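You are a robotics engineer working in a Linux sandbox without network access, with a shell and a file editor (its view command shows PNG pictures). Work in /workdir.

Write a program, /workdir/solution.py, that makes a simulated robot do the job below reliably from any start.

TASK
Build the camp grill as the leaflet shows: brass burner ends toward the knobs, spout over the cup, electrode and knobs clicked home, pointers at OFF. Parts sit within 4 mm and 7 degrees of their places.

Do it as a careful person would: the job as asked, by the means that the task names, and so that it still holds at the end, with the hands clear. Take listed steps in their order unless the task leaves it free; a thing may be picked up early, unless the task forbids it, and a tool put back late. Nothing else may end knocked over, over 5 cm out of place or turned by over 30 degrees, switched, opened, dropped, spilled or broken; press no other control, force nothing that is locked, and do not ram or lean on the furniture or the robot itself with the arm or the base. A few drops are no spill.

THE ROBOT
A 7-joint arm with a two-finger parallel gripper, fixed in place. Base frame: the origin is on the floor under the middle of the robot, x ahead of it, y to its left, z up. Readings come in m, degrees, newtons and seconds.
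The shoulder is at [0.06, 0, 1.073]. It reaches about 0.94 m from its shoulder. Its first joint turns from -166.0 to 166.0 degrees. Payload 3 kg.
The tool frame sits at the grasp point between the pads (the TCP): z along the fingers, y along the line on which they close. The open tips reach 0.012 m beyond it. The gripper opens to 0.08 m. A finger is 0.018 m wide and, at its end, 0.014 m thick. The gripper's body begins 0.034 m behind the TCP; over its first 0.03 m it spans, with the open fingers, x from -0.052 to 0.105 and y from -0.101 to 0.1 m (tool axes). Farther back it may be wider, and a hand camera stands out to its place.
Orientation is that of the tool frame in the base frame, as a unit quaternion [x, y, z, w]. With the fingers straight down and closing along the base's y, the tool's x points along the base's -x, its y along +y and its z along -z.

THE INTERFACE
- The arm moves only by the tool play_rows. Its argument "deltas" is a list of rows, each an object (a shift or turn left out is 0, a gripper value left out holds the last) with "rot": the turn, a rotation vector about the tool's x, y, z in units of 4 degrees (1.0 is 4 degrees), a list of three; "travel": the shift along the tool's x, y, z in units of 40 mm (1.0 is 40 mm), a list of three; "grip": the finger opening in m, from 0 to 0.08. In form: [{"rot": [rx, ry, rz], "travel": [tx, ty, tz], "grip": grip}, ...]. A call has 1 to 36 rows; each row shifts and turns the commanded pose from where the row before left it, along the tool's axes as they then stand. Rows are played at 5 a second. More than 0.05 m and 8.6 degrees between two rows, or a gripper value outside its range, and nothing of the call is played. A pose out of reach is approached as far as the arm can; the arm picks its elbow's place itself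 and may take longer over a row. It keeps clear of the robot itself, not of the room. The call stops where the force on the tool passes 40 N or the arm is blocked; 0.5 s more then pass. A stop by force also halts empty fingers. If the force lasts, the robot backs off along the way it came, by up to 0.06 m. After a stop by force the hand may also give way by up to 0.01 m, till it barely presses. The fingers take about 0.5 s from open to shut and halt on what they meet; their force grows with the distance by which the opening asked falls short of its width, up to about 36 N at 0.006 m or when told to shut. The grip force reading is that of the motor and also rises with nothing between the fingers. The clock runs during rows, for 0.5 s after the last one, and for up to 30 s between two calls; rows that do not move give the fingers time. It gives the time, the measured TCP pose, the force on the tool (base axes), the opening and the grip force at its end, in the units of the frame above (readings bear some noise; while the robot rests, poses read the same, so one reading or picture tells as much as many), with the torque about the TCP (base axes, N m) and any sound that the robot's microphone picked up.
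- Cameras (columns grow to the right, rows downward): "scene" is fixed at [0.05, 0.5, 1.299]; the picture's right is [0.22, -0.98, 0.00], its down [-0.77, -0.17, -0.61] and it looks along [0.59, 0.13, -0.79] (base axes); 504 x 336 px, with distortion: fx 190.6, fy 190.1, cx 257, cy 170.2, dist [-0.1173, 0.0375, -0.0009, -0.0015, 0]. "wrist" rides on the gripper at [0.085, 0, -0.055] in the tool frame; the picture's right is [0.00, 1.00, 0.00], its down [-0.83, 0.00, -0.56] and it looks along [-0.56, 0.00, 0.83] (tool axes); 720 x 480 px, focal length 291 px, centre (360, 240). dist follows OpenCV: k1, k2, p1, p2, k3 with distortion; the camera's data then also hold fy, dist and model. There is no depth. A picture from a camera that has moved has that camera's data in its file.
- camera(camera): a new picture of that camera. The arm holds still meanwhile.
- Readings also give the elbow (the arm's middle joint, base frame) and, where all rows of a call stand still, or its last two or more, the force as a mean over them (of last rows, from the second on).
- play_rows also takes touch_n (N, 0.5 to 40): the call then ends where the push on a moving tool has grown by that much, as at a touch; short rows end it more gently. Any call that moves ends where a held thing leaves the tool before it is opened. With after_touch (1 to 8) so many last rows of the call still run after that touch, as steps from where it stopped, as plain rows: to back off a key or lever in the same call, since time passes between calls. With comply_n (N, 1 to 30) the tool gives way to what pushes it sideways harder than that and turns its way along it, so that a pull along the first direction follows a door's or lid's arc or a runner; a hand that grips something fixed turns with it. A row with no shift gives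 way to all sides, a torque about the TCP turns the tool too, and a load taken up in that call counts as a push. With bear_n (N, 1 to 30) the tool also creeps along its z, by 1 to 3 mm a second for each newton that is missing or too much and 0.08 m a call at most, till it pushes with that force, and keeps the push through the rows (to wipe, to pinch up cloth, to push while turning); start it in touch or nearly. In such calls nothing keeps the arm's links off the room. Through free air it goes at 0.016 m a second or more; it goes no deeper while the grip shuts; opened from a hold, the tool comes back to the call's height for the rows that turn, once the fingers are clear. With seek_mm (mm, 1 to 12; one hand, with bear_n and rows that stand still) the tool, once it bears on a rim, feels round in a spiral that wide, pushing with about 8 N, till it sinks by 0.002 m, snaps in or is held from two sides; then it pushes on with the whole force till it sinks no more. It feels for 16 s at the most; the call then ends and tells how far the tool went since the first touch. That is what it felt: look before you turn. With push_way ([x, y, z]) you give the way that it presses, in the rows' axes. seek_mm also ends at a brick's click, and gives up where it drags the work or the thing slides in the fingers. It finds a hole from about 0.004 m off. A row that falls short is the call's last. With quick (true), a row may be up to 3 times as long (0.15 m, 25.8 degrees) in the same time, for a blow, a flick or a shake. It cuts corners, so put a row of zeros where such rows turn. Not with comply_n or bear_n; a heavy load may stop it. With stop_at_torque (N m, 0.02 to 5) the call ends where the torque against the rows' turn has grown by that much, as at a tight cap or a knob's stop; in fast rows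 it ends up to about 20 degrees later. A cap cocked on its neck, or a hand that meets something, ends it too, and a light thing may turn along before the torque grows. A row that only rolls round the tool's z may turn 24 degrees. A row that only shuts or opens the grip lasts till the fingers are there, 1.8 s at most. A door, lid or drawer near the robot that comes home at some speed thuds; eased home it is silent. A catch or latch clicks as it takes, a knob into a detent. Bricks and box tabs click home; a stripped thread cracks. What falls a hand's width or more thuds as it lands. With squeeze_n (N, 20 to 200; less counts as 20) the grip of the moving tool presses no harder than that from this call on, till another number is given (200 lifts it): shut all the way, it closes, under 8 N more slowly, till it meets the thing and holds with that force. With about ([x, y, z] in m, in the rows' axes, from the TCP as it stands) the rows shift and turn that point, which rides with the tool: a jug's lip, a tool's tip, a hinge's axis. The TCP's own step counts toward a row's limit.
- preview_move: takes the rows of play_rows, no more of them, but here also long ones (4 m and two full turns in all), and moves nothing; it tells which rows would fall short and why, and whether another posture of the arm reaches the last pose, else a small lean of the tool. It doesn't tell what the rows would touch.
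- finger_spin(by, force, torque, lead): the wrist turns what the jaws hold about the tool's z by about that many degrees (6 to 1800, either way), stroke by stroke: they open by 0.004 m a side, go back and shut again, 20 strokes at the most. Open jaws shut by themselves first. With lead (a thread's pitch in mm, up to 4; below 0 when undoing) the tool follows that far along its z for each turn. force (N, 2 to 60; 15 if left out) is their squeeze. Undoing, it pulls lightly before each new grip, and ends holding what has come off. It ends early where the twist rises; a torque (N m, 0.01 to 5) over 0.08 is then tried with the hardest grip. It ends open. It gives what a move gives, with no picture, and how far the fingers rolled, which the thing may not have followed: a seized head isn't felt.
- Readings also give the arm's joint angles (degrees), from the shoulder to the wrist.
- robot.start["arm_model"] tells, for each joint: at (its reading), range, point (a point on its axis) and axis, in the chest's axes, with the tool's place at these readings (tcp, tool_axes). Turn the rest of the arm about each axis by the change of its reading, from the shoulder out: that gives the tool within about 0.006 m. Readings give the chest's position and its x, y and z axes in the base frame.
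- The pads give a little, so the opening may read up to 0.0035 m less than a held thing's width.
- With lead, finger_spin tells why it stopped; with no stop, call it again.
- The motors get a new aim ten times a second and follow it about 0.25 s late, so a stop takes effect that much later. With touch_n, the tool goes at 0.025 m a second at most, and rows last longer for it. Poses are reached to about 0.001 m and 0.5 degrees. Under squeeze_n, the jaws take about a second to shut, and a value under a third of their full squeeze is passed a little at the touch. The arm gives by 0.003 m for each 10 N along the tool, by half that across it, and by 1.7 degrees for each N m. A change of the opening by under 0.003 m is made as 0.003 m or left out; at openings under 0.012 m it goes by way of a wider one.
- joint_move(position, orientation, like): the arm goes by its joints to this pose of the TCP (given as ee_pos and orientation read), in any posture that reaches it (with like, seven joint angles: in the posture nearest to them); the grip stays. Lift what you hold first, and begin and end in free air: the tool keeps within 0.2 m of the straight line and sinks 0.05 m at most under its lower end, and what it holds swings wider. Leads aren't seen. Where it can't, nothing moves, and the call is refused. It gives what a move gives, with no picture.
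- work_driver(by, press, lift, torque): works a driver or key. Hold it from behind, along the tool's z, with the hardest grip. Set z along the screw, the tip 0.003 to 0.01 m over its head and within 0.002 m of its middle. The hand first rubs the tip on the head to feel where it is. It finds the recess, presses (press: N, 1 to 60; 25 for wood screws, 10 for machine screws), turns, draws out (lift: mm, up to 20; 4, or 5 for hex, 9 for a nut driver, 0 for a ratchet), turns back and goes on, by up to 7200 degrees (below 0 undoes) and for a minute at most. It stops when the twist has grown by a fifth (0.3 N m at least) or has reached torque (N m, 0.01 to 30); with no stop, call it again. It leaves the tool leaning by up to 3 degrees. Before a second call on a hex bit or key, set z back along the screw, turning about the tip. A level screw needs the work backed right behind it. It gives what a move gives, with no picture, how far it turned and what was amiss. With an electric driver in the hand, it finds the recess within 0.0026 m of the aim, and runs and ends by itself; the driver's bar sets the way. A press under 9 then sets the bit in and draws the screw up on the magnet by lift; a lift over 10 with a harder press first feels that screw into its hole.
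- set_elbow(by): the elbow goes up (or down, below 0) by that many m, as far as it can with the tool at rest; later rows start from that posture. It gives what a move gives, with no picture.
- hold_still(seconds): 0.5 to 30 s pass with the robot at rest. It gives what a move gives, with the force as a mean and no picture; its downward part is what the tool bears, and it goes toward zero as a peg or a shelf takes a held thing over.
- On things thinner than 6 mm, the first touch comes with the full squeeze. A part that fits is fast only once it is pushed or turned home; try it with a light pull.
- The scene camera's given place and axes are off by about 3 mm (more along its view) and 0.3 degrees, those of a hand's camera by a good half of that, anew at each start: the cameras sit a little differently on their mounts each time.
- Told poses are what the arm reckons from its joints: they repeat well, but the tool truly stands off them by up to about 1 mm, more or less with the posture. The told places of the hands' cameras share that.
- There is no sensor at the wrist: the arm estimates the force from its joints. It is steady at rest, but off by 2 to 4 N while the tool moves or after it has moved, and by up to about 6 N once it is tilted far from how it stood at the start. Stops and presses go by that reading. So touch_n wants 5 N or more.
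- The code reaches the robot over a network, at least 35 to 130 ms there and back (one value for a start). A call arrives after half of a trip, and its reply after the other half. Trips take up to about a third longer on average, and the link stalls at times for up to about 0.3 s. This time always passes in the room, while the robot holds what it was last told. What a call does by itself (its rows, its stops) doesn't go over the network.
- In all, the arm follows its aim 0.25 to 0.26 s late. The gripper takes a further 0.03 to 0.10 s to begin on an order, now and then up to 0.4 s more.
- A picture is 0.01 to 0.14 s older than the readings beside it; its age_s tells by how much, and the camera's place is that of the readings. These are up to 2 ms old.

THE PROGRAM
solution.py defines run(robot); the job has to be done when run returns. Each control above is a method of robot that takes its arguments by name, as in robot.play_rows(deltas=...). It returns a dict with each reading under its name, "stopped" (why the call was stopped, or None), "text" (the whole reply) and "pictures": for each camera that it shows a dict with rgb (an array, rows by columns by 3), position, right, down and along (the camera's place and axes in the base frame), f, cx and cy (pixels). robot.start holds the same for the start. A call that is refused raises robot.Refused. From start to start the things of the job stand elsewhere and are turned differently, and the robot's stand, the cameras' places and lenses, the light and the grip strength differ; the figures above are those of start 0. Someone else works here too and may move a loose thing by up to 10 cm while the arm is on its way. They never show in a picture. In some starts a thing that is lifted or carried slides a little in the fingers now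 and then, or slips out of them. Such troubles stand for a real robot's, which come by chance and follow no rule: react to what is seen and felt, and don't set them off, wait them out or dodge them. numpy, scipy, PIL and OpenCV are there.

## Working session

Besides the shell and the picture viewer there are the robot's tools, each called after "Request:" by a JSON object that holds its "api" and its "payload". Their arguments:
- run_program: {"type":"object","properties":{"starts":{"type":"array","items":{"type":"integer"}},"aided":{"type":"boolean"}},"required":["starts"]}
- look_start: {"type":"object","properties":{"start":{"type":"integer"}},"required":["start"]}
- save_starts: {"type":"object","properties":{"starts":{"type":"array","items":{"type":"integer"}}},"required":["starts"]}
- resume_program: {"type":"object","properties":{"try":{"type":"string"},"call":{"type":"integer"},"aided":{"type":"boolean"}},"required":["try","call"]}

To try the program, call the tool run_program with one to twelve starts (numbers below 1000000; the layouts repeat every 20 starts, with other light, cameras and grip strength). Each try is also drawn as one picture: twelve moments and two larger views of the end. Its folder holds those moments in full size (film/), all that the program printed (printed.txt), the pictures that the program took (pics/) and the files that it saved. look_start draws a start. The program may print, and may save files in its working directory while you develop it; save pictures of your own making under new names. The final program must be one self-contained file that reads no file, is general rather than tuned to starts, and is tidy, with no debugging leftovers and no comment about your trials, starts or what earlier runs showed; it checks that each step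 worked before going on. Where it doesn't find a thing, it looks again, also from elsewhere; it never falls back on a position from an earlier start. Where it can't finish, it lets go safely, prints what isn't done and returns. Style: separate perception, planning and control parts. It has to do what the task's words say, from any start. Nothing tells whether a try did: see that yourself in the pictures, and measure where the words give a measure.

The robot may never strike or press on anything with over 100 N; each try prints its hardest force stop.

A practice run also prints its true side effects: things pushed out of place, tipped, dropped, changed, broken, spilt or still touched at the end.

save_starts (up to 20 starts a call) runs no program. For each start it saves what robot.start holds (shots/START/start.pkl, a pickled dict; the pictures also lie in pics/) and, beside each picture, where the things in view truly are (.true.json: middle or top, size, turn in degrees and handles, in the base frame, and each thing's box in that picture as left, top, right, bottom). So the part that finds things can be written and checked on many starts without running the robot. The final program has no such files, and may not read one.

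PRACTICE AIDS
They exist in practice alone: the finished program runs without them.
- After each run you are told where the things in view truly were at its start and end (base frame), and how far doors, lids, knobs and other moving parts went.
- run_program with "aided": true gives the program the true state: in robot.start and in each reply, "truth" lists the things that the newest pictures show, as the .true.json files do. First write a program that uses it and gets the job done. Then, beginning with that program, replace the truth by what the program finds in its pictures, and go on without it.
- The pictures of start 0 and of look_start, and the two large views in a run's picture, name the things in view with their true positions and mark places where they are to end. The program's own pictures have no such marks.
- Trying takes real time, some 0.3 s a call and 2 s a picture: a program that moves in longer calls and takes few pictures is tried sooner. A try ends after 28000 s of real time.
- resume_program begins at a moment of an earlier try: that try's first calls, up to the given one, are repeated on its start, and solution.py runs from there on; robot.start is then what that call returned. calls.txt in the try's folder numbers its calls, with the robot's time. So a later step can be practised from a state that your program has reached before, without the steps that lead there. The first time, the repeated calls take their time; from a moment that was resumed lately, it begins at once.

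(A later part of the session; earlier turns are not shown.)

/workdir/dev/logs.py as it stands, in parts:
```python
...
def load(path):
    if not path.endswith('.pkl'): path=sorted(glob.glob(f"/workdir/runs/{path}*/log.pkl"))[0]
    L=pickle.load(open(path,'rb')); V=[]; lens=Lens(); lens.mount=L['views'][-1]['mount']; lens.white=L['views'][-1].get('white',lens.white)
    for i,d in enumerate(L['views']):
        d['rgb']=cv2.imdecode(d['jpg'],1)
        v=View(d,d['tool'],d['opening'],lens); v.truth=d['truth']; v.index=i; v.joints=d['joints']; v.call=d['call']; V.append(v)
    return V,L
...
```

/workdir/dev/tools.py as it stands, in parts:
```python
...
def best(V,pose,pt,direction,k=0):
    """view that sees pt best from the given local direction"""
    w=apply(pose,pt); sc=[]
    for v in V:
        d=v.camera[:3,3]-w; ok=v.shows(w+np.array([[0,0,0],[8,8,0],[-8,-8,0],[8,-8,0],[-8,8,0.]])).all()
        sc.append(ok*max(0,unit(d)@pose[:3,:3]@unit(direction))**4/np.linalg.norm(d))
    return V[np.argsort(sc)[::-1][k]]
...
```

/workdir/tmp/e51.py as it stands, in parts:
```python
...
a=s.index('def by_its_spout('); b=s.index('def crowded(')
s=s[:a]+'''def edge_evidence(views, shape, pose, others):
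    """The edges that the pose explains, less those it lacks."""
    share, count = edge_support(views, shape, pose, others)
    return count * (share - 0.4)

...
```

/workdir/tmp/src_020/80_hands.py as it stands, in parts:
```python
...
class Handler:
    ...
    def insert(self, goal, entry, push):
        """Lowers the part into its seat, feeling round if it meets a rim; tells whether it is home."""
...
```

Request:
{"api": "run_program", "payload": {"starts": [300,301,302,303,304,305,306,307,308,309,310,311]}}

```text
start 300: the program ran to its end; ended at 1070 s after 654 calls; force stops 0; side effects: none; picture: runs/056_start300/film.png
truly, at the start (base frame, m): camp grill firebox middle [0.476, 0.411, 0.781], turned -140.0 degrees; burner tube middle [0.621, 0.097, 0.752], turned -45.0 degrees; flame shield middle [0.7, 0.177, 0.753], turned -45.0 degrees; burner tube middle [0.657, 0.134, 0.752], turned -45.0 degrees; flame shield middle [0.75, 0.226, 0.753], turned -45.0 degrees; long wind guard middle [0.359, 0.747, 0.778], turned -45.0 degrees; short wind guard middle [0.801, 0.305, 0.778], turned -45.0 degrees; short wind guard middle [0.803, 0.251, 0.778], turned -45.0 degrees; small grease cup middle [0.224, 0.49, 0.762], turned -45.0 degrees; small cooking plate middle [0.266, 0.655, 0.759], turned -45.0 degrees; camp grill knob middle [0.092, 0.622, 0.758], turned -45.0 degrees; camp grill knob middle [0.137, 0.577, 0.758], turned -45.0 degrees; white spark electrode middle [0.161, 0.538, 0.75], turned 22.0 degrees; camp grill plate tray middle [0.258, 0.647, 0.751], turned -45.0 degrees
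truly, at the end (base frame, m): camp grill firebox middle [0.476, 0.41, 0.781], turned -140.0 degrees; long wind guard middle [0.571, 0.339, 0.834], turned -140.0 degrees; short wind guard middle [0.606, 0.497, 0.834], turned -50.0 degrees; short wind guard middle [0.411, 0.332, 0.834], turned -50.0 degrees; small grease cup middle [0.431, 0.505, 0.787], turned -140.0 degrees; small cooking plate middle [0.502, 0.42, 0.829], turned -140.0 degrees; camp grill knob middle [0.412, 0.273, 0.816], turned -140.0 degrees; camp grill knob middle [0.353, 0.341, 0.816], turned -140.0 degrees; camp grill leaflet middle [0.672, 0.665, 0.873], turned -39.0 degrees; camp grill plate tray middle [0.258, 0.648, 0.751], turned -45.0 degrees; burner tray middle [0.714, 0.19, 0.751], turned -45.0 degrees
knob set down on the way
electrode set down on the way
electrode set down on the way
electrode in place
burner in place
burner in place
flame shield in place
flame shield in place
grease cup in place
knob in place
knob in place
cooking plate in place
long wind guard in place
short wind guard in place
short wind guard in place
the grill is built

start 301: the program ran to its end; ended at 953 s after 584 calls; force stops 0; side effects: none; picture: runs/056_start301/film.png
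truly, at the start (base frame, m): camp grill firebox middle [0.445, 0.368, 0.781], turned -47.0 degrees; burner tube middle [0.585, 0.062, 0.752], turned -45.0 degrees; flame shield middle [0.665, 0.141, 0.753], turned -45.0 degrees; burner tube middle [0.622, 0.098, 0.752], turned -45.0 degrees; flame shield middle [0.714, 0.191, 0.753], turned -45.0 degrees; long wind guard middle [0.323, 0.712, 0.778], turned -45.0 degrees; short wind guard middle [0.765, 0.27, 0.778], turned -45.0 degrees; short wind guard middle [0.767, 0.216, 0.778], turned -45.0 degrees; small grease cup middle [0.189, 0.455, 0.762], turned -45.0 degrees; small cooking plate middle [0.231, 0.619, 0.759], turned -45.0 degrees; camp grill knob middle [0.057, 0.587, 0.758], turned -45.0 degrees; camp grill knob middle [0.105, 0.56, 0.758], turned -39.0 degrees; white spark electrode middle [0.147, 0.521, 0.75], turned -145.0 degrees; camp grill plate tray middle [0.223, 0.612, 0.751], turned -45.0 degrees
truly, at the end (base frame, m): camp grill firebox middle [0.445, 0.368, 0.781], turned -47.0 degrees; long wind guard middle [0.511, 0.468, 0.834], turned -47.0 degrees; short wind guard middle [0.527, 0.307, 0.834], turned 43.0 degrees; short wind guard middle [0.352, 0.493, 0.834], turned 43.0 degrees; small grease cup middle [0.353, 0.32, 0.787], turned -47.0 degrees; small cooking plate middle [0.434, 0.396, 0.829], turned -47.0 degrees; camp grill knob middle [0.585, 0.311, 0.816], turned -47.0 degrees; camp grill knob middle [0.52, 0.249, 0.816], turned -47.0 degrees; camp grill leaflet middle [0.76, 0.533, 0.873], turned -37.0 degrees; burner tray middle [0.678, 0.155, 0.751], turned -45.0 degrees; camp grill plate tray middle [0.222, 0.611, 0.751], turned -45.0 degrees
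electrode set down on the way
electrode in place
burner in place
burner in place
flame shield in place
flame shield in place
grease cup in place
knob in place
knob in place
cooking plate in place
long wind guard in place
short wind guard in place
short wind guard in place
the grill is built

start 302: the program ran to its end; ended at 1022 s after 634 calls; force stops 0; side effects: none; picture: runs/056_start302/film.png
truly, at the start (base frame, m): camp grill firebox middle [0.364, 0.297, 0.781], turned -43.0 degrees; burner tube middle [0.515, -0.009, 0.752], turned -45.0 degrees; flame shield middle [0.594, 0.071, 0.753], turned -45.0 degrees; burner tube middle [0.551, 0.027, 0.752], turned -45.0 degrees; flame shield middle [0.643, 0.12, 0.753], turned -45.0 degrees; long wind guard middle [0.248, 0.644, 0.778], turned -44.0 degrees; short wind guard middle [0.694, 0.199, 0.778], turned -45.0 degrees; short wind guard middle [0.697, 0.145, 0.778], turned -45.0 degrees; small grease cup middle [0.118, 0.385, 0.762], turned -44.0 degrees; small cooking plate middle [0.063, 0.624, 0.761], turned -46.0 degrees; camp grill knob middle [-0.016, 0.515, 0.758], turned -44.0 degrees; camp grill knob middle [0.03, 0.471, 0.758], turned -44.0 degrees; white spark electrode middle [0.064, 0.412, 0.75], turned -147.0 degrees; burner tray middle [0.608, 0.085, 0.751], turned -45.0 degrees; camp grill leaflet middle [0.627, 0.523, 0.873], turned -50.0 degrees
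truly, at the end (base frame, m): camp grill firebox middle [0.364, 0.297, 0.781], turned -43.0 degrees; long wind guard middle [0.423, 0.399, 0.834], turned -43.0 degrees; short wind guard middle [0.45, 0.241, 0.834], turned -133.0 degrees; short wind guard middle [0.263, 0.415, 0.834], turned 47.0 degrees; small grease cup middle [0.275, 0.242, 0.787], turned -43.0 degrees; small cooking plate middle [0.351, 0.322, 0.829], turned -43.0 degrees; camp grill knob middle [0.508, 0.249, 0.816], turned -43.0 degrees; camp grill knob middle [0.446, 0.183, 0.816], turned -43.0 degrees; camp grill leaflet middle [0.627, 0.523, 0.873], turned -50.0 degrees; burner tray middle [0.608, 0.084, 0.751], turned -45.0 degrees; camp grill plate tray middle [0.149, 0.542, 0.751], turned -44.0 degrees
electrode set down on the way
electrode set down on the way
electrode in place
burner in place
burner in place
flame shield in place
flame shield in place
grease cup in place
knob in place
knob in place
cooking plate in place
long wind guard in place
short wind guard in place
short wind guard in place
the grill is built

start 303: the program ran to its end; ended at 998 s after 586 calls; force stops 0; side effects: none; picture: runs/056_start303/film.png
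truly, at the start (base frame, m): camp grill firebox middle [0.456, 0.449, 0.781], turned 139.0 degrees; burner tube middle [0.585, 0.133, 0.752], turned -45.0 degrees; flame shield middle [0.665, 0.212, 0.753], turned -45.0 degrees; burner tube middle [0.622, 0.169, 0.752], turned -45.0 degrees; flame shield middle [0.714, 0.262, 0.753], turned -45.0 degrees; long wind guard middle [0.323, 0.783, 0.778], turned -45.0 degrees; short wind guard middle [0.765, 0.341, 0.778], turned -45.0 degrees; short wind guard middle [0.767, 0.286, 0.778], turned -45.0 degrees; small grease cup middle [0.189, 0.525, 0.762], turned -45.0 degrees; small cooking plate middle [0.231, 0.69, 0.759], turned -45.0 degrees; camp grill knob middle [0.057, 0.658, 0.758], turned -45.0 degrees; camp grill knob middle [0.102, 0.612, 0.758], turned -45.0 degrees; white spark electrode middle [0.141, 0.573, 0.768], turned -45.0 degrees; camp grill plate tray middle [0.223, 0.682, 0.751], turned -45.0 degrees
truly, at the end (base frame, m): camp grill firebox middle [0.456, 0.449, 0.781], turned 139.0 degrees; short wind guard middle [0.56, 0.334, 0.834], turned 49.0 degrees; short wind guard middle [0.368, 0.503, 0.834], turned 48.0 degrees; small grease cup middle [0.542, 0.507, 0.787], turned -41.0 degrees; small cooking plate middle [0.47, 0.424, 0.829], turned 139.0 degrees; camp grill knob middle [0.37, 0.561, 0.816], turned 138.0 degrees; camp grill knob middle [0.311, 0.494, 0.816], turned 139.0 degrees; camp grill leaflet middle [0.744, 0.607, 0.873], turned -37.0 degrees; burner tray middle [0.679, 0.226, 0.751], turned -45.0 degrees; camp grill plate tray middle [0.222, 0.682, 0.751], turned -45.0 degrees
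electrode in place
a part slipped from the fingers
burner in place
burner in place
flame shield in place
flame shield in place
grease cup in place
knob in place
knob in place
cooking plate in place
long wind guard in place
short wind guard in place
short wind guard in place
the grill is built

start 304: the program ran to its end; ended at 1020 s after 624 calls; force stops 0; side effects: none; picture: runs/056_start304/film.png
truly, at the start (base frame, m): camp grill firebox middle [0.402, 0.337, 0.781], turned -45.0 degrees; burner tube middle [0.55, 0.027, 0.752], turned -45.0 degrees; flame shield middle [0.629, 0.106, 0.753], turned -45.0 degrees; burner tube middle [0.586, 0.063, 0.752], turned -45.0 degrees; flame shield middle [0.679, 0.155, 0.753], turned -45.0 degrees; long wind guard middle [0.288, 0.677, 0.778], turned -45.0 degrees; short wind guard middle [0.73, 0.235, 0.778], turned -45.0 degrees; short wind guard middle [0.732, 0.18, 0.778], turned -45.0 degrees; small grease cup middle [0.212, 0.456, 0.762], turned 20.0 degrees; small cooking plate middle [0.145, 0.65, 0.76], turned 133.0 degrees; camp grill knob middle [0.038, 0.551, 0.758], turned -28.0 degrees; camp grill knob middle [0.067, 0.506, 0.758], turned -45.0 degrees; white spark electrode middle [0.097, 0.481, 0.75], turned -56.0 degrees; camp grill plate tray middle [0.188, 0.576, 0.751], turned -45.0 degrees
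truly, at the end (base frame, m): camp grill firebox middle [0.402, 0.337, 0.781], turned -45.0 degrees; long wind guard middle [0.465, 0.438, 0.834], turned -44.0 degrees; short wind guard middle [0.487, 0.279, 0.834], turned 45.0 degrees; short wind guard middle [0.305, 0.459, 0.834], turned 45.0 degrees; small grease cup middle [0.313, 0.285, 0.787], turned -44.0 degrees; small cooking plate middle [0.389, 0.363, 0.829], turned -45.0 degrees; camp grill knob middle [0.481, 0.221, 0.816], turned -45.0 degrees; camp grill knob middle [0.545, 0.285, 0.816], turned -45.0 degrees; camp grill leaflet middle [0.624, 0.587, 0.873], turned -35.0 degrees; burner tray middle [0.642, 0.119, 0.751], turned -45.0 degrees; camp grill plate tray middle [0.188, 0.577, 0.751], turned -45.0 degrees
electrode set down on the way
electrode set down on the way
electrode in place
burner in place
burner in place
flame shield in place
flame shield in place
grease cup in place
knob in place
knob in place
cooking plate in place
long wind guard in place
short wind guard in place
short wind guard in place
the grill is built

start 305: the program ran to its end; ended at 958 s after 624 calls; force stops 0; side effects: none; picture: runs/056_start305/film.png
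truly, at the start (base frame, m): camp grill firebox middle [0.421, 0.35, 0.781], turned -45.0 degrees; burner tube middle [0.55, 0.027, 0.752], turned -45.0 degrees; flame shield middle [0.629, 0.106, 0.753], turned -45.0 degrees; burner tube middle [0.586, 0.063, 0.752], turned -45.0 degrees; flame shield middle [0.679, 0.155, 0.753], turned -45.0 degrees; long wind guard middle [0.288, 0.677, 0.778], turned -45.0 degrees; short wind guard middle [0.73, 0.235, 0.778], turned -45.0 degrees; short wind guard middle [0.732, 0.18, 0.778], turned -45.0 degrees; small grease cup middle [0.154, 0.419, 0.762], turned -45.0 degrees; small cooking plate middle [0.195, 0.584, 0.759], turned -45.0 degrees; camp grill knob middle [0.021, 0.552, 0.758], turned -45.0 degrees; camp grill knob middle [0.067, 0.506, 0.758], turned -45.0 degrees; camp grill leaflet middle [0.642, 0.58, 0.873], turned -59.0 degrees; burner tray middle [0.643, 0.12, 0.751], turned -45.0 degrees
truly, at the end (base frame, m): camp grill firebox middle [0.421, 0.35, 0.781], turned -45.0 degrees; flame shield middle [0.382, 0.351, 0.801], turned -45.0 degrees; long wind guard middle [0.484, 0.451, 0.834], turned -45.0 degrees; short wind guard middle [0.505, 0.291, 0.834], turned 45.0 degrees; short wind guard middle [0.324, 0.472, 0.834], turned 45.0 degrees; small grease cup middle [0.331, 0.299, 0.787], turned -46.0 degrees; small cooking plate middle [0.409, 0.376, 0.829], turned -45.0 degrees; camp grill knob middle [0.499, 0.233, 0.816], turned -46.0 degrees; camp grill knob middle [0.563, 0.297, 0.816], turned -45.0 degrees; camp grill leaflet middle [0.642, 0.58, 0.873], turned -59.0 degrees; burner tray middle [0.643, 0.119, 0.751], turned -45.0 degrees; camp grill plate tray middle [0.187, 0.576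, 0.751], turned -45.0 degrees
electrode set down on the way
electrode set down on the way
electrode in place
burner in place
burner in place
flame shield in place
flame shield in place
grease cup in place
knob in place
knob in place
cooking plate in place
long wind guard in place
short wind guard in place
short wind guard in place
the grill is built

start 306: the program ran to its end; ended at 876 s after 574 calls; force stops 0; side effects: none; picture: runs/056_start306/film.png
truly, at the start (base frame, m): camp grill firebox middle [0.506, 0.351, 0.781], turned 134.0 degrees; burner tube middle [0.621, 0.027, 0.752], turned -45.0 degrees; flame shield middle [0.7, 0.106, 0.753], turned -45.0 degrees; burner tube middle [0.657, 0.063, 0.752], turned -45.0 degrees; flame shield middle [0.75, 0.155, 0.753], turned -45.0 degrees; long wind guard middle [0.359, 0.677, 0.778], turned -45.0 degrees; short wind guard middle [0.8, 0.235, 0.778], turned -45.0 degrees; short wind guard middle [0.803, 0.18, 0.778], turned -45.0 degrees; small grease cup middle [0.224, 0.419, 0.762], turned -45.0 degrees; small cooking plate middle [0.266, 0.584, 0.759], turned -45.0 degrees; camp grill knob middle [0.092, 0.552, 0.758], turned -45.0 degrees; camp grill knob middle [0.137, 0.506, 0.758], turned -45.0 degrees; white spark electrode middle [0.176, 0.467, 0.768], turned -45.0 degrees; camp grill plate tray middle [0.258, 0.576, 0.751], turned -45.0 degrees
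truly, at the end (base frame, m): camp grill firebox middle [0.506, 0.351, 0.781], turned 134.0 degrees; long wind guard middle [0.44, 0.252, 0.834], turned -47.0 degrees; short wind guard middle [0.599, 0.227, 0.834], turned 44.0 degrees; short wind guard middle [0.423, 0.412, 0.834], turned 43.0 degrees; small grease cup middle [0.596, 0.401, 0.787], turned -46.0 degrees; small cooking plate middle [0.517, 0.324, 0.829], turned 133.0 degrees; camp grill knob middle [0.43, 0.47, 0.816], turned 134.0 degrees; camp grill knob middle [0.365, 0.408, 0.816], turned 133.0 degrees; camp grill leaflet middle [0.681, 0.591, 0.873], turned -38.0 degrees; burner tray middle [0.714, 0.12, 0.751], turned -45.0 degrees; camp grill plate tray middle [0.258, 0.576, 0.751], turned -45.0 degrees
electrode in place
burner in place
burner in place
flame shield in place
flame shield in place
grease cup in place
the knob has something in the fingers' way
knob in place
knob in place
cooking plate in place
long wind guard in place
short wind guard in place
short wind guard in place
the grill is built

start 307: the program ran to its end; ended at 1026 s after 609 calls; force stops 0; side effects: none; picture: runs/056_start307/film.png
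truly, at the start (base frame, m): camp grill firebox middle [0.556, 0.34, 0.781], turned -46.0 degrees; burner tube middle [0.692, 0.027, 0.752], turned -45.0 degrees; flame shield middle [0.771, 0.106, 0.753], turned -45.0 degrees; burner tube middle [0.728, 0.063, 0.752], turned -45.0 degrees; flame shield middle [0.82, 0.156, 0.753], turned -45.0 degrees; long wind guard middle [0.429, 0.677, 0.778], turned -45.0 degrees; short wind guard middle [0.871, 0.235, 0.778], turned -45.0 degrees; short wind guard middle [0.873, 0.18, 0.778], turned -45.0 degrees; small grease cup middle [0.295, 0.419, 0.762], turned -45.0 degrees; small cooking plate middle [0.337, 0.584, 0.759], turned -45.0 degrees; camp grill knob middle [0.168, 0.559, 0.758], turned 82.0 degrees; camp grill knob middle [0.211, 0.518, 0.758], turned 48.0 degrees
truly, at the end (base frame, m): camp grill firebox middle [0.556, 0.34, 0.781], turned -46.0 degrees; flame shield middle [0.517, 0.342, 0.801], turned -46.0 degrees; long wind guard middle [0.622, 0.439, 0.834], turned -46.0 degrees; short wind guard middle [0.639, 0.278, 0.835], turned 44.0 degrees; short wind guard middle [0.462, 0.464, 0.834], turned 43.0 degrees; small grease cup middle [0.465, 0.29, 0.787], turned -47.0 degrees; small cooking plate middle [0.544, 0.367, 0.829], turned -46.0 degrees; camp grill knob middle [0.697, 0.284, 0.816], turned -46.0 degrees; camp grill knob middle [0.631, 0.222, 0.816], turned -46.0 degrees; camp grill leaflet middle [0.789, 0.564, 0.873], turned -38.0 degrees; burner tray middle [0.785, 0.121, 0.751], turned -45.0 degrees; camp grill plate tray middle [0.329, 0.576, 0.751], turned -45.0 degrees
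electrode set down on the way
electrode in place
burner in place
burner in place
flame shield in place
flame shield in place
grease cup in place
knob in place
knob in place
cooking plate in place
long wind guard in place
short wind guard in place
the short wind guard is not where it should be
the grill is built

start 308: the program ran to its end; ended at 1262 s after 732 calls; force stops 0; side effects: none; picture: runs/056_start308/film.png
truly, at the start (base frame, m): camp grill firebox middle [0.401, 0.265, 0.781], turned -140.0 degrees; burner tube middle [0.55, -0.044, 0.752], turned -45.0 degrees; flame shield middle [0.629, 0.035, 0.753], turned -45.0 degrees; burner tube middle [0.586, -0.008, 0.752], turned -45.0 degrees; flame shield middle [0.679, 0.085, 0.753], turned -45.0 degrees; long wind guard middle [0.288, 0.606, 0.778], turned -45.0 degrees; short wind guard middle [0.73, 0.164, 0.778], turned -45.0 degrees; short wind guard middle [0.732, 0.11, 0.778], turned -45.0 degrees; small grease cup middle [0.153, 0.349, 0.762], turned -45.0 degrees; small cooking plate middle [0.195, 0.513, 0.759], turned -45.0 degrees; camp grill knob middle [0.021, 0.481, 0.758], turned -45.0 degrees; camp grill knob middle [0.082, 0.438, 0.758], turned 137.0 degrees; white spark electrode middle [0.105, 0.397, 0.768], turned -45.0 degrees; camp grill plate tray middle [0.187, 0.506, 0.751], turned -45.0 degrees
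truly, at the end (base frame, m): camp grill firebox middle [0.402, 0.265, 0.781], turned -140.0 degrees; long wind guard middle [0.497, 0.194, 0.834], turned -140.0 degrees; short wind guard middle [0.532, 0.351, 0.834], turned -50.0 degrees; short wind guard middle [0.336, 0.187, 0.834], turned -50.0 degrees; small grease cup middle [0.357, 0.36, 0.787], turned -140.0 degrees; small cooking plate middle [0.429, 0.274, 0.829], turned -140.0 degrees; camp grill knob middle [0.337, 0.128, 0.816], turned -140.0 degrees; camp grill knob middle [0.279, 0.197, 0.816], turned -140.0 degrees; camp grill leaflet middle [0.619, 0.518, 0.873], turned -54.0 degrees; burner tray middle [0.643, 0.048, 0.751], turned -45.0 degrees; camp grill plate tray middle [0.187, 0.505, 0.751], turned -45.0 degrees
electrode in place
burner in place
burner in place
flame shield in place
flame shield in place
grease cup in place
knob in place
knob in place
cooking plate in place
the long wind guard did not go in
a part slipped from the fingers
long wind guard set down on the way
long wind guard in place
the short wind guard is not where it should be
the short wind guard is not where it should be
the grill is built

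start 309: the program ran to its end; ended at 1076 s after 677 calls; force stops 0; side effects: none; picture: runs/056_start309/film.png
truly, at the start (base frame, m): camp grill firebox middle [0.391, 0.31, 0.781], turned 47.0 degrees; burner tube middle [0.55, 0.027, 0.752], turned -45.0 degrees; flame shield middle [0.629, 0.106, 0.753], turned -45.0 degrees; burner tube middle [0.586, 0.063, 0.752], turned -45.0 degrees; flame shield middle [0.679, 0.155, 0.753], turned -45.0 degrees; long wind guard middle [0.288, 0.677, 0.778], turned -44.0 degrees; short wind guard middle [0.73, 0.235, 0.778], turned -45.0 degrees; short wind guard middle [0.732, 0.18, 0.778], turned -45.0 degrees; small grease cup middle [0.159, 0.417, 0.762], turned -44.0 degrees; small cooking plate middle [0.145, 0.632, 0.76], turned 146.0 degrees; camp grill knob middle [0.024, 0.546, 0.758], turned -44.0 degrees; camp grill knob middle [0.07, 0.502, 0.758], turned -44.0 degrees; white spark electrode middle [0.095, 0.462, 0.75], turned 15.0 degrees; burner tray middle [0.643, 0.12, 0.751], turned -45.0 degrees
truly, at the end (base frame, m): camp grill firebox middle [0.391, 0.31, 0.781], turned 47.0 degrees; long wind guard middle [0.289, 0.37, 0.834], turned 47.0 degrees; short wind guard middle [0.271, 0.21, 0.834], turned -43.0 degrees; short wind guard middle [0.447, 0.395, 0.834], turned -43.0 degrees; small grease cup middle [0.446, 0.222, 0.787], turned -134.0 degrees; small cooking plate middle [0.365, 0.296, 0.829], turned 47.0 degrees; camp grill knob middle [0.44, 0.453, 0.816], turned 47.0 degrees; camp grill knob middle [0.505, 0.391, 0.816], turned 47.0 degrees; camp grill leaflet middle [0.647, 0.57, 0.873], turned -48.0 degrees; burner tray middle [0.643, 0.12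, 0.751], turned -45.0 degrees; camp grill plate tray middle [0.189, 0.574, 0.751], turned -44.0 degrees
knob set down on the way
electrode set down on the way
electrode set down on the way
electrode in place
burner in place
burner in place
flame shield in place
flame shield in place
grease cup in place
knob in place
knob in place
cooking plate in place
long wind guard in place
short wind guard in place
short wind guard in place
the grill is built

start 310: the program ran to its end; ended at 1155 s after 681 calls; force stops 0; side effects: none; picture: runs/056_start310/film.png
truly, at the start (base frame, m): camp grill firebox middle [0.475, 0.339, 0.781], turned -48.0 degrees; burner tube middle [0.621, 0.027, 0.752], turned -45.0 degrees; flame shield middle [0.7, 0.106, 0.753], turned -45.0 degrees; burner tube middle [0.657, 0.063, 0.752], turned -45.0 degrees; flame shield middle [0.75, 0.156, 0.753], turned -45.0 degrees; long wind guard middle [0.359, 0.677, 0.778], turned -45.0 degrees; short wind guard middle [0.8, 0.235, 0.778], turned -45.0 degrees; short wind guard middle [0.803, 0.18, 0.778], turned -45.0 degrees; small grease cup middle [0.224, 0.419, 0.762], turned -45.0 degrees; small cooking plate middle [0.266, 0.584, 0.759], turned -45.0 degrees; camp grill knob middle [0.087, 0.568, 0.758], turned 81.0 degrees; camp grill knob middle [0.137, 0.506, 0.758], turned -45.0 degrees; camp grill plate tray middle [0.258, 0.576, 0.751], turned -45.0 degrees
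truly, at the end (base frame, m): camp grill firebox middle [0.475, 0.339, 0.781], turned -48.0 degrees; flame shield middle [0.436, 0.342, 0.801], turned -48.0 degrees; long wind guard middle [0.543, 0.437, 0.834], turned -48.0 degrees; short wind guard middle [0.556, 0.276, 0.834], turned 42.0 degrees; short wind guard middle [0.384, 0.467, 0.835], turned 42.0 degrees; small grease cup middle [0.382, 0.292, 0.787], turned -48.0 degrees; small cooking plate middle [0.464, 0.366, 0.829], turned -48.0 degrees; camp grill knob middle [0.547, 0.218, 0.816], turned -48.0 degrees; camp grill knob middle [0.614, 0.278, 0.816], turned -48.0 degrees; camp grill leaflet middle [0.688, 0.578, 0.873], turned -51.0 degrees; burner tray middle [0.714, 0.12, 0.751], turned -45.0 degrees; camp grill plate tray middle [0.258, 0.576, 0.751], turned -45.0 degrees
knob set down on the way
electrode set down on the way
electrode set down on the way
electrode in place
burner in place
burner in place
flame shield in place
flame shield in place
grease cup in place
knob in place
knob in place
cooking plate in place
long wind guard in place
the short wind guard is not where it should be
short wind guard in place
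the grill is built

start 311: the program ran to its end; ended at 1009 s after 635 calls; force stops 0; side effects: none; picture: runs/056_start311/film.png
truly, at the start (base frame, m): camp grill firebox middle [0.405, 0.276, 0.781], turned -45.0 degrees; burner tube middle [0.55, -0.044, 0.752], turned -45.0 degrees; flame shield middle [0.629, 0.035, 0.753], turned -45.0 degrees; burner tube middle [0.586, -0.008, 0.752], turned -45.0 degrees; flame shield middle [0.679, 0.085, 0.753], turned -45.0 degrees; long wind guard middle [0.288, 0.606, 0.778], turned -45.0 degrees; short wind guard middle [0.73, 0.164, 0.778], turned -45.0 degrees; short wind guard middle [0.732, 0.11, 0.778], turned -45.0 degrees; small grease cup middle [0.153, 0.349, 0.762], turned -45.0 degrees; small cooking plate middle [0.195, 0.513, 0.759], turned -45.0 degrees; camp grill knob middle [0.021, 0.481, 0.758], turned -45.0 degrees; camp grill knob middle [0.066, 0.436, 0.758], turned -45.0 degrees; white spark electrode middle [0.105, 0.419, 0.75], turned -34.0 degrees; camp grill plate tray middle [0.187, 0.506, 0.751], turned -45.0 degrees; camp grill leaflet middle [0.682, 0.436, 0.873], turned -51.0 degrees
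truly, at the end (base frame, m): camp grill firebox middle [0.404, 0.276, 0.781], turned -45.0 degrees; long wind guard middle [0.468, 0.376, 0.834], turned -45.0 degrees; short wind guard middle [0.489, 0.217, 0.834], turned -135.0 degrees; short wind guard middle [0.308, 0.398, 0.834], turned 45.0 degrees; small grease cup middle [0.315, 0.225, 0.787], turned -45.0 degrees; small cooking plate middle [0.392, 0.302, 0.829], turned -45.0 degrees; camp grill knob middle [0.546, 0.222, 0.816], turned -45.0 degrees; camp grill knob middle [0.482, 0.159, 0.816], turned -45.0 degrees; camp grill leaflet middle [0.682, 0.436, 0.873], turned -51.0 degrees; camp grill plate tray middle [0.187, 0.505, 0.751], turned -45.0 degrees; burner tray middle [0.643, 0.049, 0.751], turned -45.0 degrees
knob set down on the way
electrode set down on the way
electrode in place
burner in place
burner in place
flame shield in place
flame shield in place
grease cup in place
knob in place
knob in place
cooking plate in place
long wind guard in place
short wind guard in place
short wind guard in place
the grill is built
```

View /workdir/runs/056_start303/film.png

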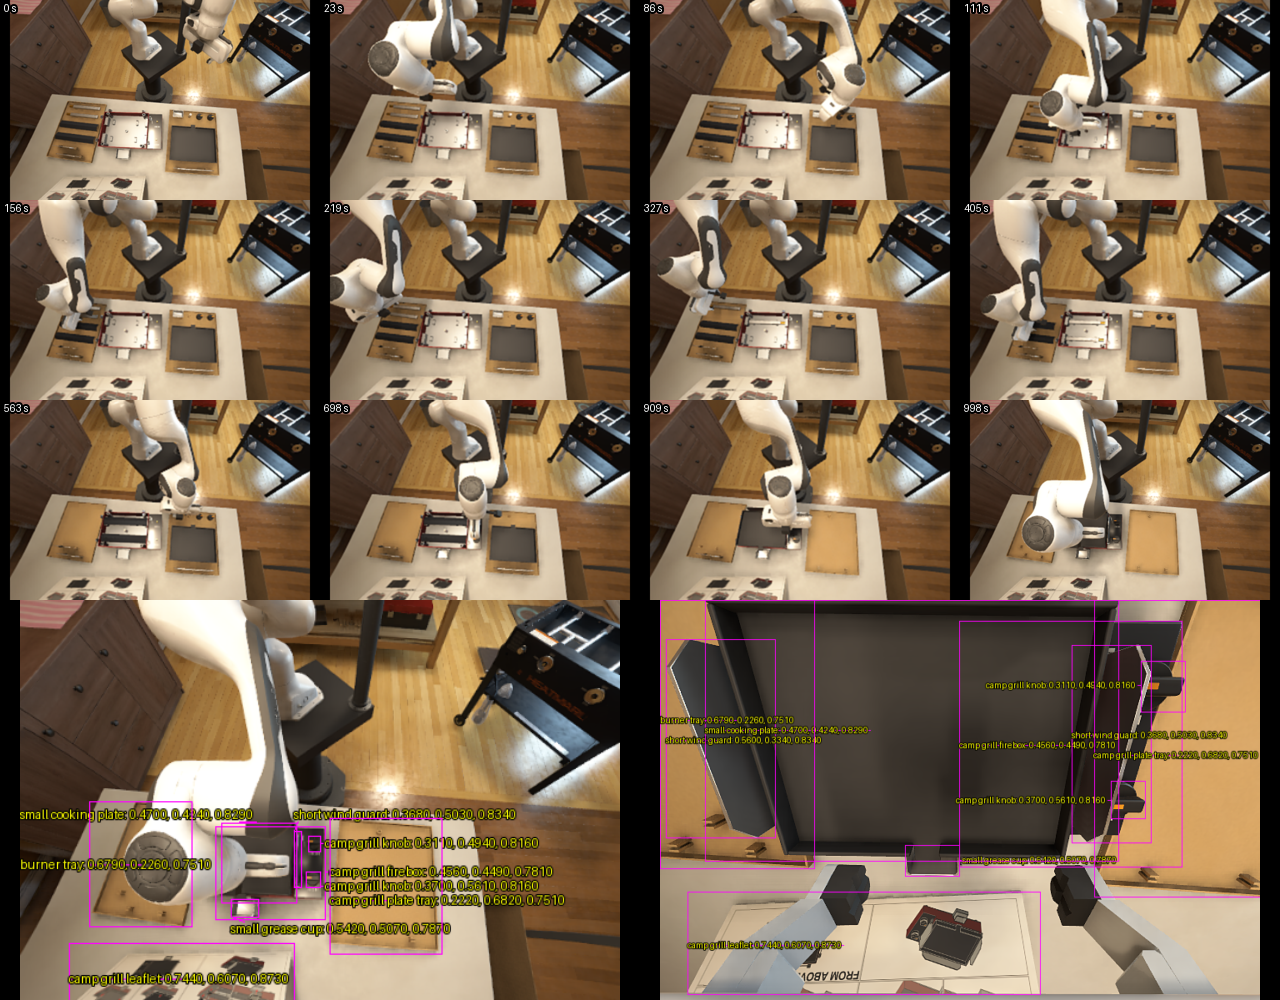

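```bash
cd /workdir; cp solution.py tmp/final_056.py; ls runs/056_start303 runs/056_start303/film; ls runs/056_start303/pics | tail -4; ls runs/056_start308/pics | wc -l; cat runs/056_start308/printed.txt | tail -8; ls dev tmp/*.py | tr '\n' ' '
```

```text
runs/056_start303:
calls.txt
film
film.png
pics
printed.txt
solution.py

runs/056_start303/film:
00_0s.png
01_23s.png
02_86s.png
03_111s.png
04_156s.png
05_219s.png
06_327s.png
07_405s.png
08_563s.png
09_698s.png
10_909s.png
11_998s.png
632_wrist.json
632_wrist.png
636_wrist.json
636_wrist.png
274
cooking plate in place
the long wind guard did not go in
a part slipped from the fingers
long wind guard set down on the way
long wind guard in place
the short wind guard is not where it should be
the short wind guard is not where it should be
the grill is built
tmp/al.py tmp/al2.py tmp/al3.py tmp/al4.py tmp/al5.py tmp/al6.py tmp/al7.py tmp/al8.py tmp/al9.py tmp/ba.py tmp/c1.py tmp/c2.py tmp/c3.py tmp/c4.py tmp/cal.py tmp/dbg.py tmp/dbg2.py tmp/e1.py tmp/e2.py tmp/e47.py tmp/e48.py tmp/e49.py tmp/e50.py tmp/e51.py tmp/e52.py tmp/e53.py tmp/err.py tmp/f1.py tmp/final_056.py tmp/flip.py tmp/flip2.py tmp/flip3.py tmp/g1.py tmp/g2.py tmp/g3.py tmp/h1.py tmp/h2.py tmp/hold.py tmp/holds.py tmp/holds2.py tmp/k1.py tmp/k2.py tmp/k231.py tmp/k232.py tmp/k233.py tmp/mont.py tmp/p1.py tmp/p2.py tmp/p3.py tmp/pl.py tmp/q_col.py tmp/q_guards.py tmp/q_plate.py tmp/q_res.py tmp/q_shield.py tmp/q_small.py tmp/r1.py tmp/r2.py tmp/rf.py tmp/s1.py tmp/s2.py tmp/sl.py tmp/sup.py tmp/t1.py tmp/t10.py tmp/t2.py tmp/t3.py tmp/t4.py tmp/t5.py tmp/t6.py tmp/t7.py tmp/t8.py tmp/t9.py tmp/tab.py tmp/w1.py  dev: base.py bench.py build.py calls.py collect.py cv.py data.py drop.py drops.py e1.py e2.py e3.py e4.py ed.py hb.py lib.py lint.py lm.py logs.py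 mkcases.py mkcases2.py mkholds.py mkstate.py mktrue.py mm.py mv.py ov.py pb.py rect.py rel.py res.sh res2.sh slips.py spy.py state.py t1.py t2.py tools.py tr.sh trace.py x1.py 
```

```bash
cd /workdir; cat > tmp/endm.py <<'E'
import sys,glob,cv2,numpy as np
run,back=sys.argv[1],int(sys.argv[2]); ims=[]
for d in sorted(glob.glob(f'/workdir/runs/{run}_*')):
    f=sorted(glob.glob(d+'/pics/*wrist.png'),key=lambda p:int(p.split('/')[-1].split('_')[0]))[-back]
    im=cv2.imread(f)[::-1,::-1].astype(np.float32); im=np.clip(im*220/np.percentile(im,95),0,255)
    im=cv2.resize((255*(im/255)**.75).astype(np.uint8),None,fx=.56,fy=.56,interpolation=cv2.INTER_AREA)
    cv2.putText(im,d[-3:],(5,22),0,.7,(0,255,255),2); ims.append(im)
while len(ims)%4: ims.append(ims[0]*0)
cv2.imwrite('/workdir/tmp/a.png',np.vstack([np.hstack(ims[i:i+4]) for i in range(0,len(ims),4)]))
E
python3 tmp/endm.py 056 2
```

```text
(no output)
```

View /workdir/tmp/a.png

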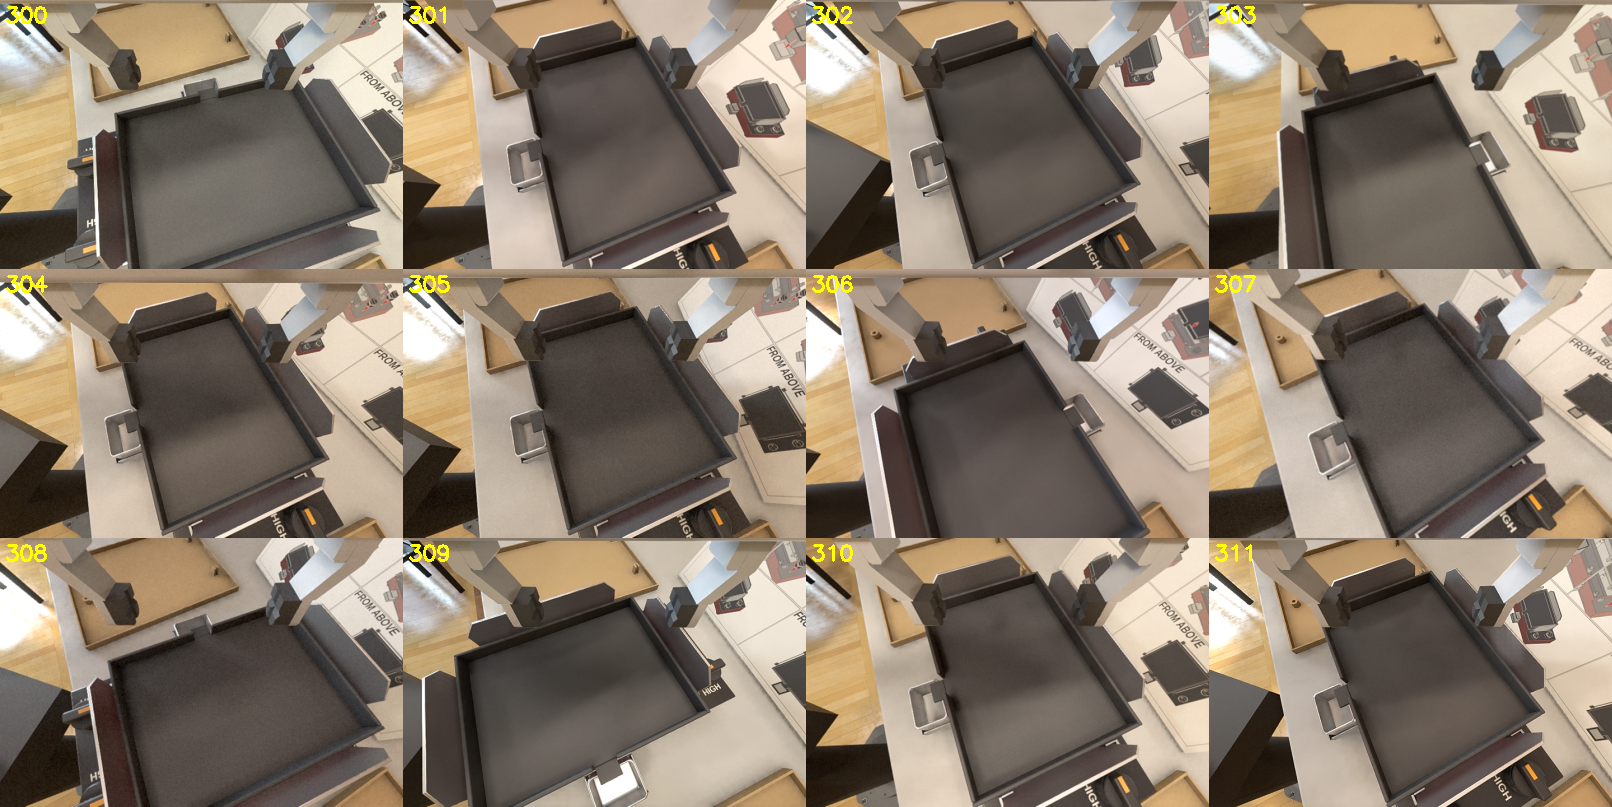

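```bash
cd /workdir; cat runs/056_start303/pics/632_wrist.json | cut -c1-400; cat > tmp/midm.py <<'E'
import sys,glob,json,cv2,numpy as np
sys.path.insert(0,'/workdir')
# firebox truth (middle, yaw) per start, given on the command line as start:x:y:yaw
run=sys.argv[1]; ims=[]; ims2=[]
for a in sys.argv[2:]:
    s,x,y,yaw=a.split(':'); x,y,yaw=float(x),float(y),np.radians(float(yaw)); R=np.array([[np.cos(yaw),-np.sin(yaw)],[np.sin(yaw),np.cos(yaw)]])
    o=np.array([x,y])-R@np.array([.027,-.0177]); best=None; best2=None
    fs=sorted(glob.glob(f'/workdir/runs/{run}_start{s}/pics/*wrist.png'),key=lambda p:int(p.split('/')[-1].split('_')[0]))
    gx,gy=np.meshgrid(np.arange(-140,200,.9)/1e3,np.arange(110,-110,-.9)/1e3)
    for f in fs[10:]:
        j=json.load(open(f[:-3]+'json')); c=np.array(j['position']); A=np.array([j['right'],j['down'],j['along']])
        if np.linalg.norm(c[:2]-o)>.2: continue
        P=np.dstack([np.dstack([gx,gy])@R.T+o,gx*0+.785]); q=(P-c)@A.T; u=(q[...,:2]/np.maximum(q[...,2:],1e-3)*j['f']+(j['cx'],j['cy'])).astype(np.float32)
        raw=cv2.imread(f); im=cv2.remap(np.clip(raw*(220/np.percentile(raw,95)),0,255).astype(np.uint8),u,None,cv2.INTER_LINEAR); b,g,r=(im[...,k].astype(float)+4 for k in range(3))
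        brass=(g/b>1.9)&(r/g>1.1)&(r/g<1.7)&(g>70)&(np.abs(gx)<.115)
        sc=min((brass&(gy>.02)&(gy<.075)).sum(),(brass&(gy<-.02)&(gy>-.075)).sum())*(1+(im.sum(2)>0).mean())**3
        if best is None or sc>best[0]: best=(sc,im,f)
    im=(255*(best[1]/255)**.75).astype(np.uint8); cv2.putText(im,s+' #'+best[2].split('/')[-1][:3]+'  knobs ->',(5,20),0,.55,(0,255,255),2); ims.append(im)
while len(ims)%4: ims.append(ims[0]*0)
cv2.imwrite('/workdir/tmp/a.png',np.vstack([np.hstack(ims[i:i+4]) for i in range(0,len(ims),4)]))
E
python3 tmp/midm.py 056 300:.476:.41:-140 301:.445:.368:-47 302:.364:.297:-43 303:.456:.449:139 304:.402:.337:-45 305:.421:.35:-45 306:.506:.351:134 307:.556:.34:-46 308:.402:.265:-140 309:.391:.31:47 310:.475:.339:-48 311:.404:.276:-45
```

```text
{"position": [0.4797, 0.4048, 1.0127], "right": [-0.8782, -0.4784, -0.004], "down": [-0.4437, 0.8112, 0.3808], "along": [-0.1789, 0.3362, -0.9247], "f": 291.2, "cx": 360.0, "cy": 240.0, "age_s": 0.076}
```

View /workdir/tmp/a.png

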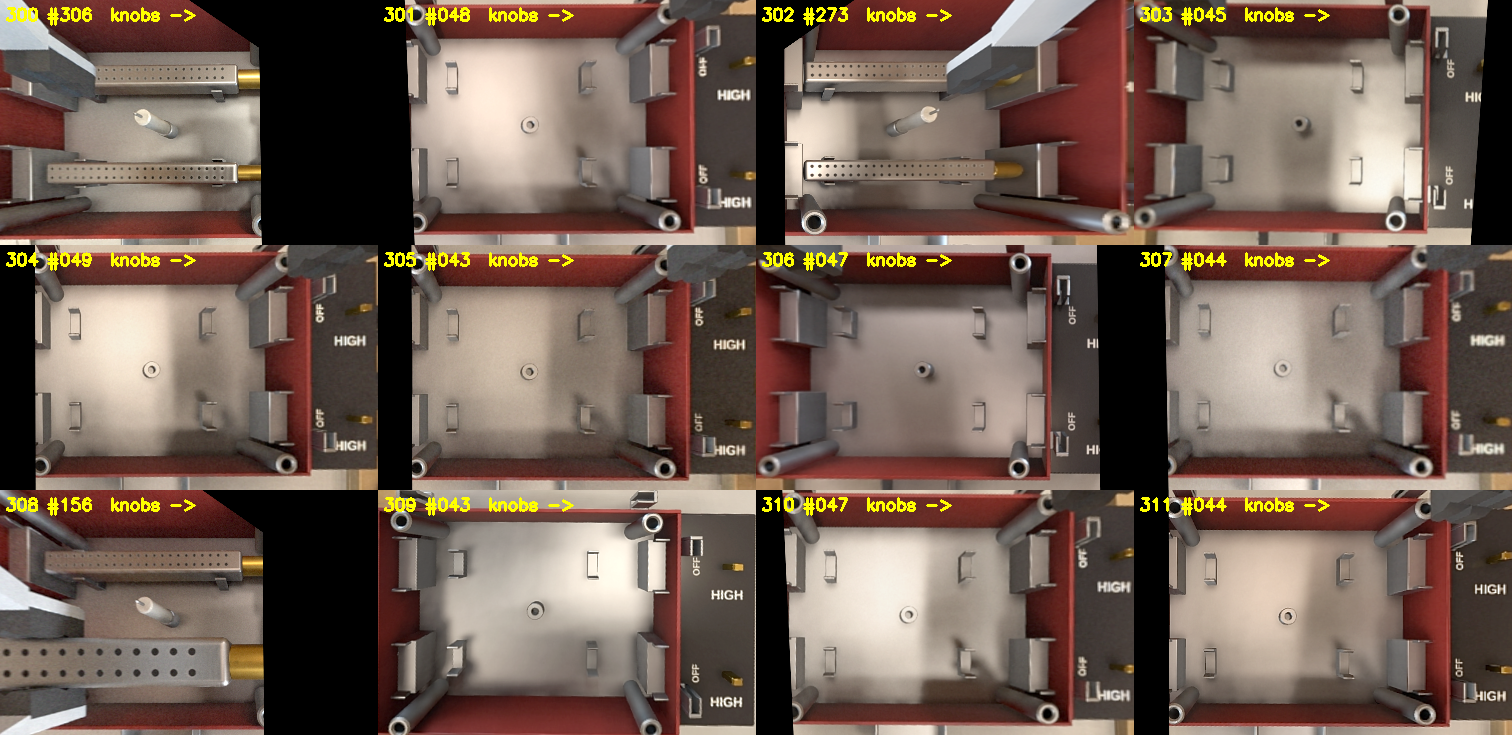

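```bash
cd /workdir; python3 - <<'E'
s=open('tmp/midm.py').read()
a=s.index("        brass=");b=s.index("        if best is None")
s=s[:a]+'''        gr=cv2.cvtColor(im,cv2.COLOR_BGR2GRAY); hat=cv2.morphologyEx(gr,cv2.MORPH_BLACKHAT,np.ones((7,7),np.uint8))>30
        n,_,st,ce=cv2.connectedComponentsWithStats(hat.astype(np.uint8)); ce=ce[(st[:,2]<6)&(st[:,3]<6)&(st[:,4]>2)]; yy=110-.9*ce[:,1]; xx=-140+.9*ce[:,0]
        sc=min(((abs(yy-k*45)<9)&(abs(xx)<95)).sum() for k in (1,-1))
'''+s[b:]
open('tmp/midm.py','w').write(s)
E
python3 tmp/midm.py 056 300:.476:.41:-140 301:.445:.368:-47 302:.364:.297:-43 303:.456:.449:139 304:.402:.337:-45 305:.421:.35:-45 306:.506:.351:134 307:.556:.34:-46 308:.402:.265:-140 309:.391:.31:47 310:.475:.339:-48 311:.404:.276:-45
```

```text
(no output)
```

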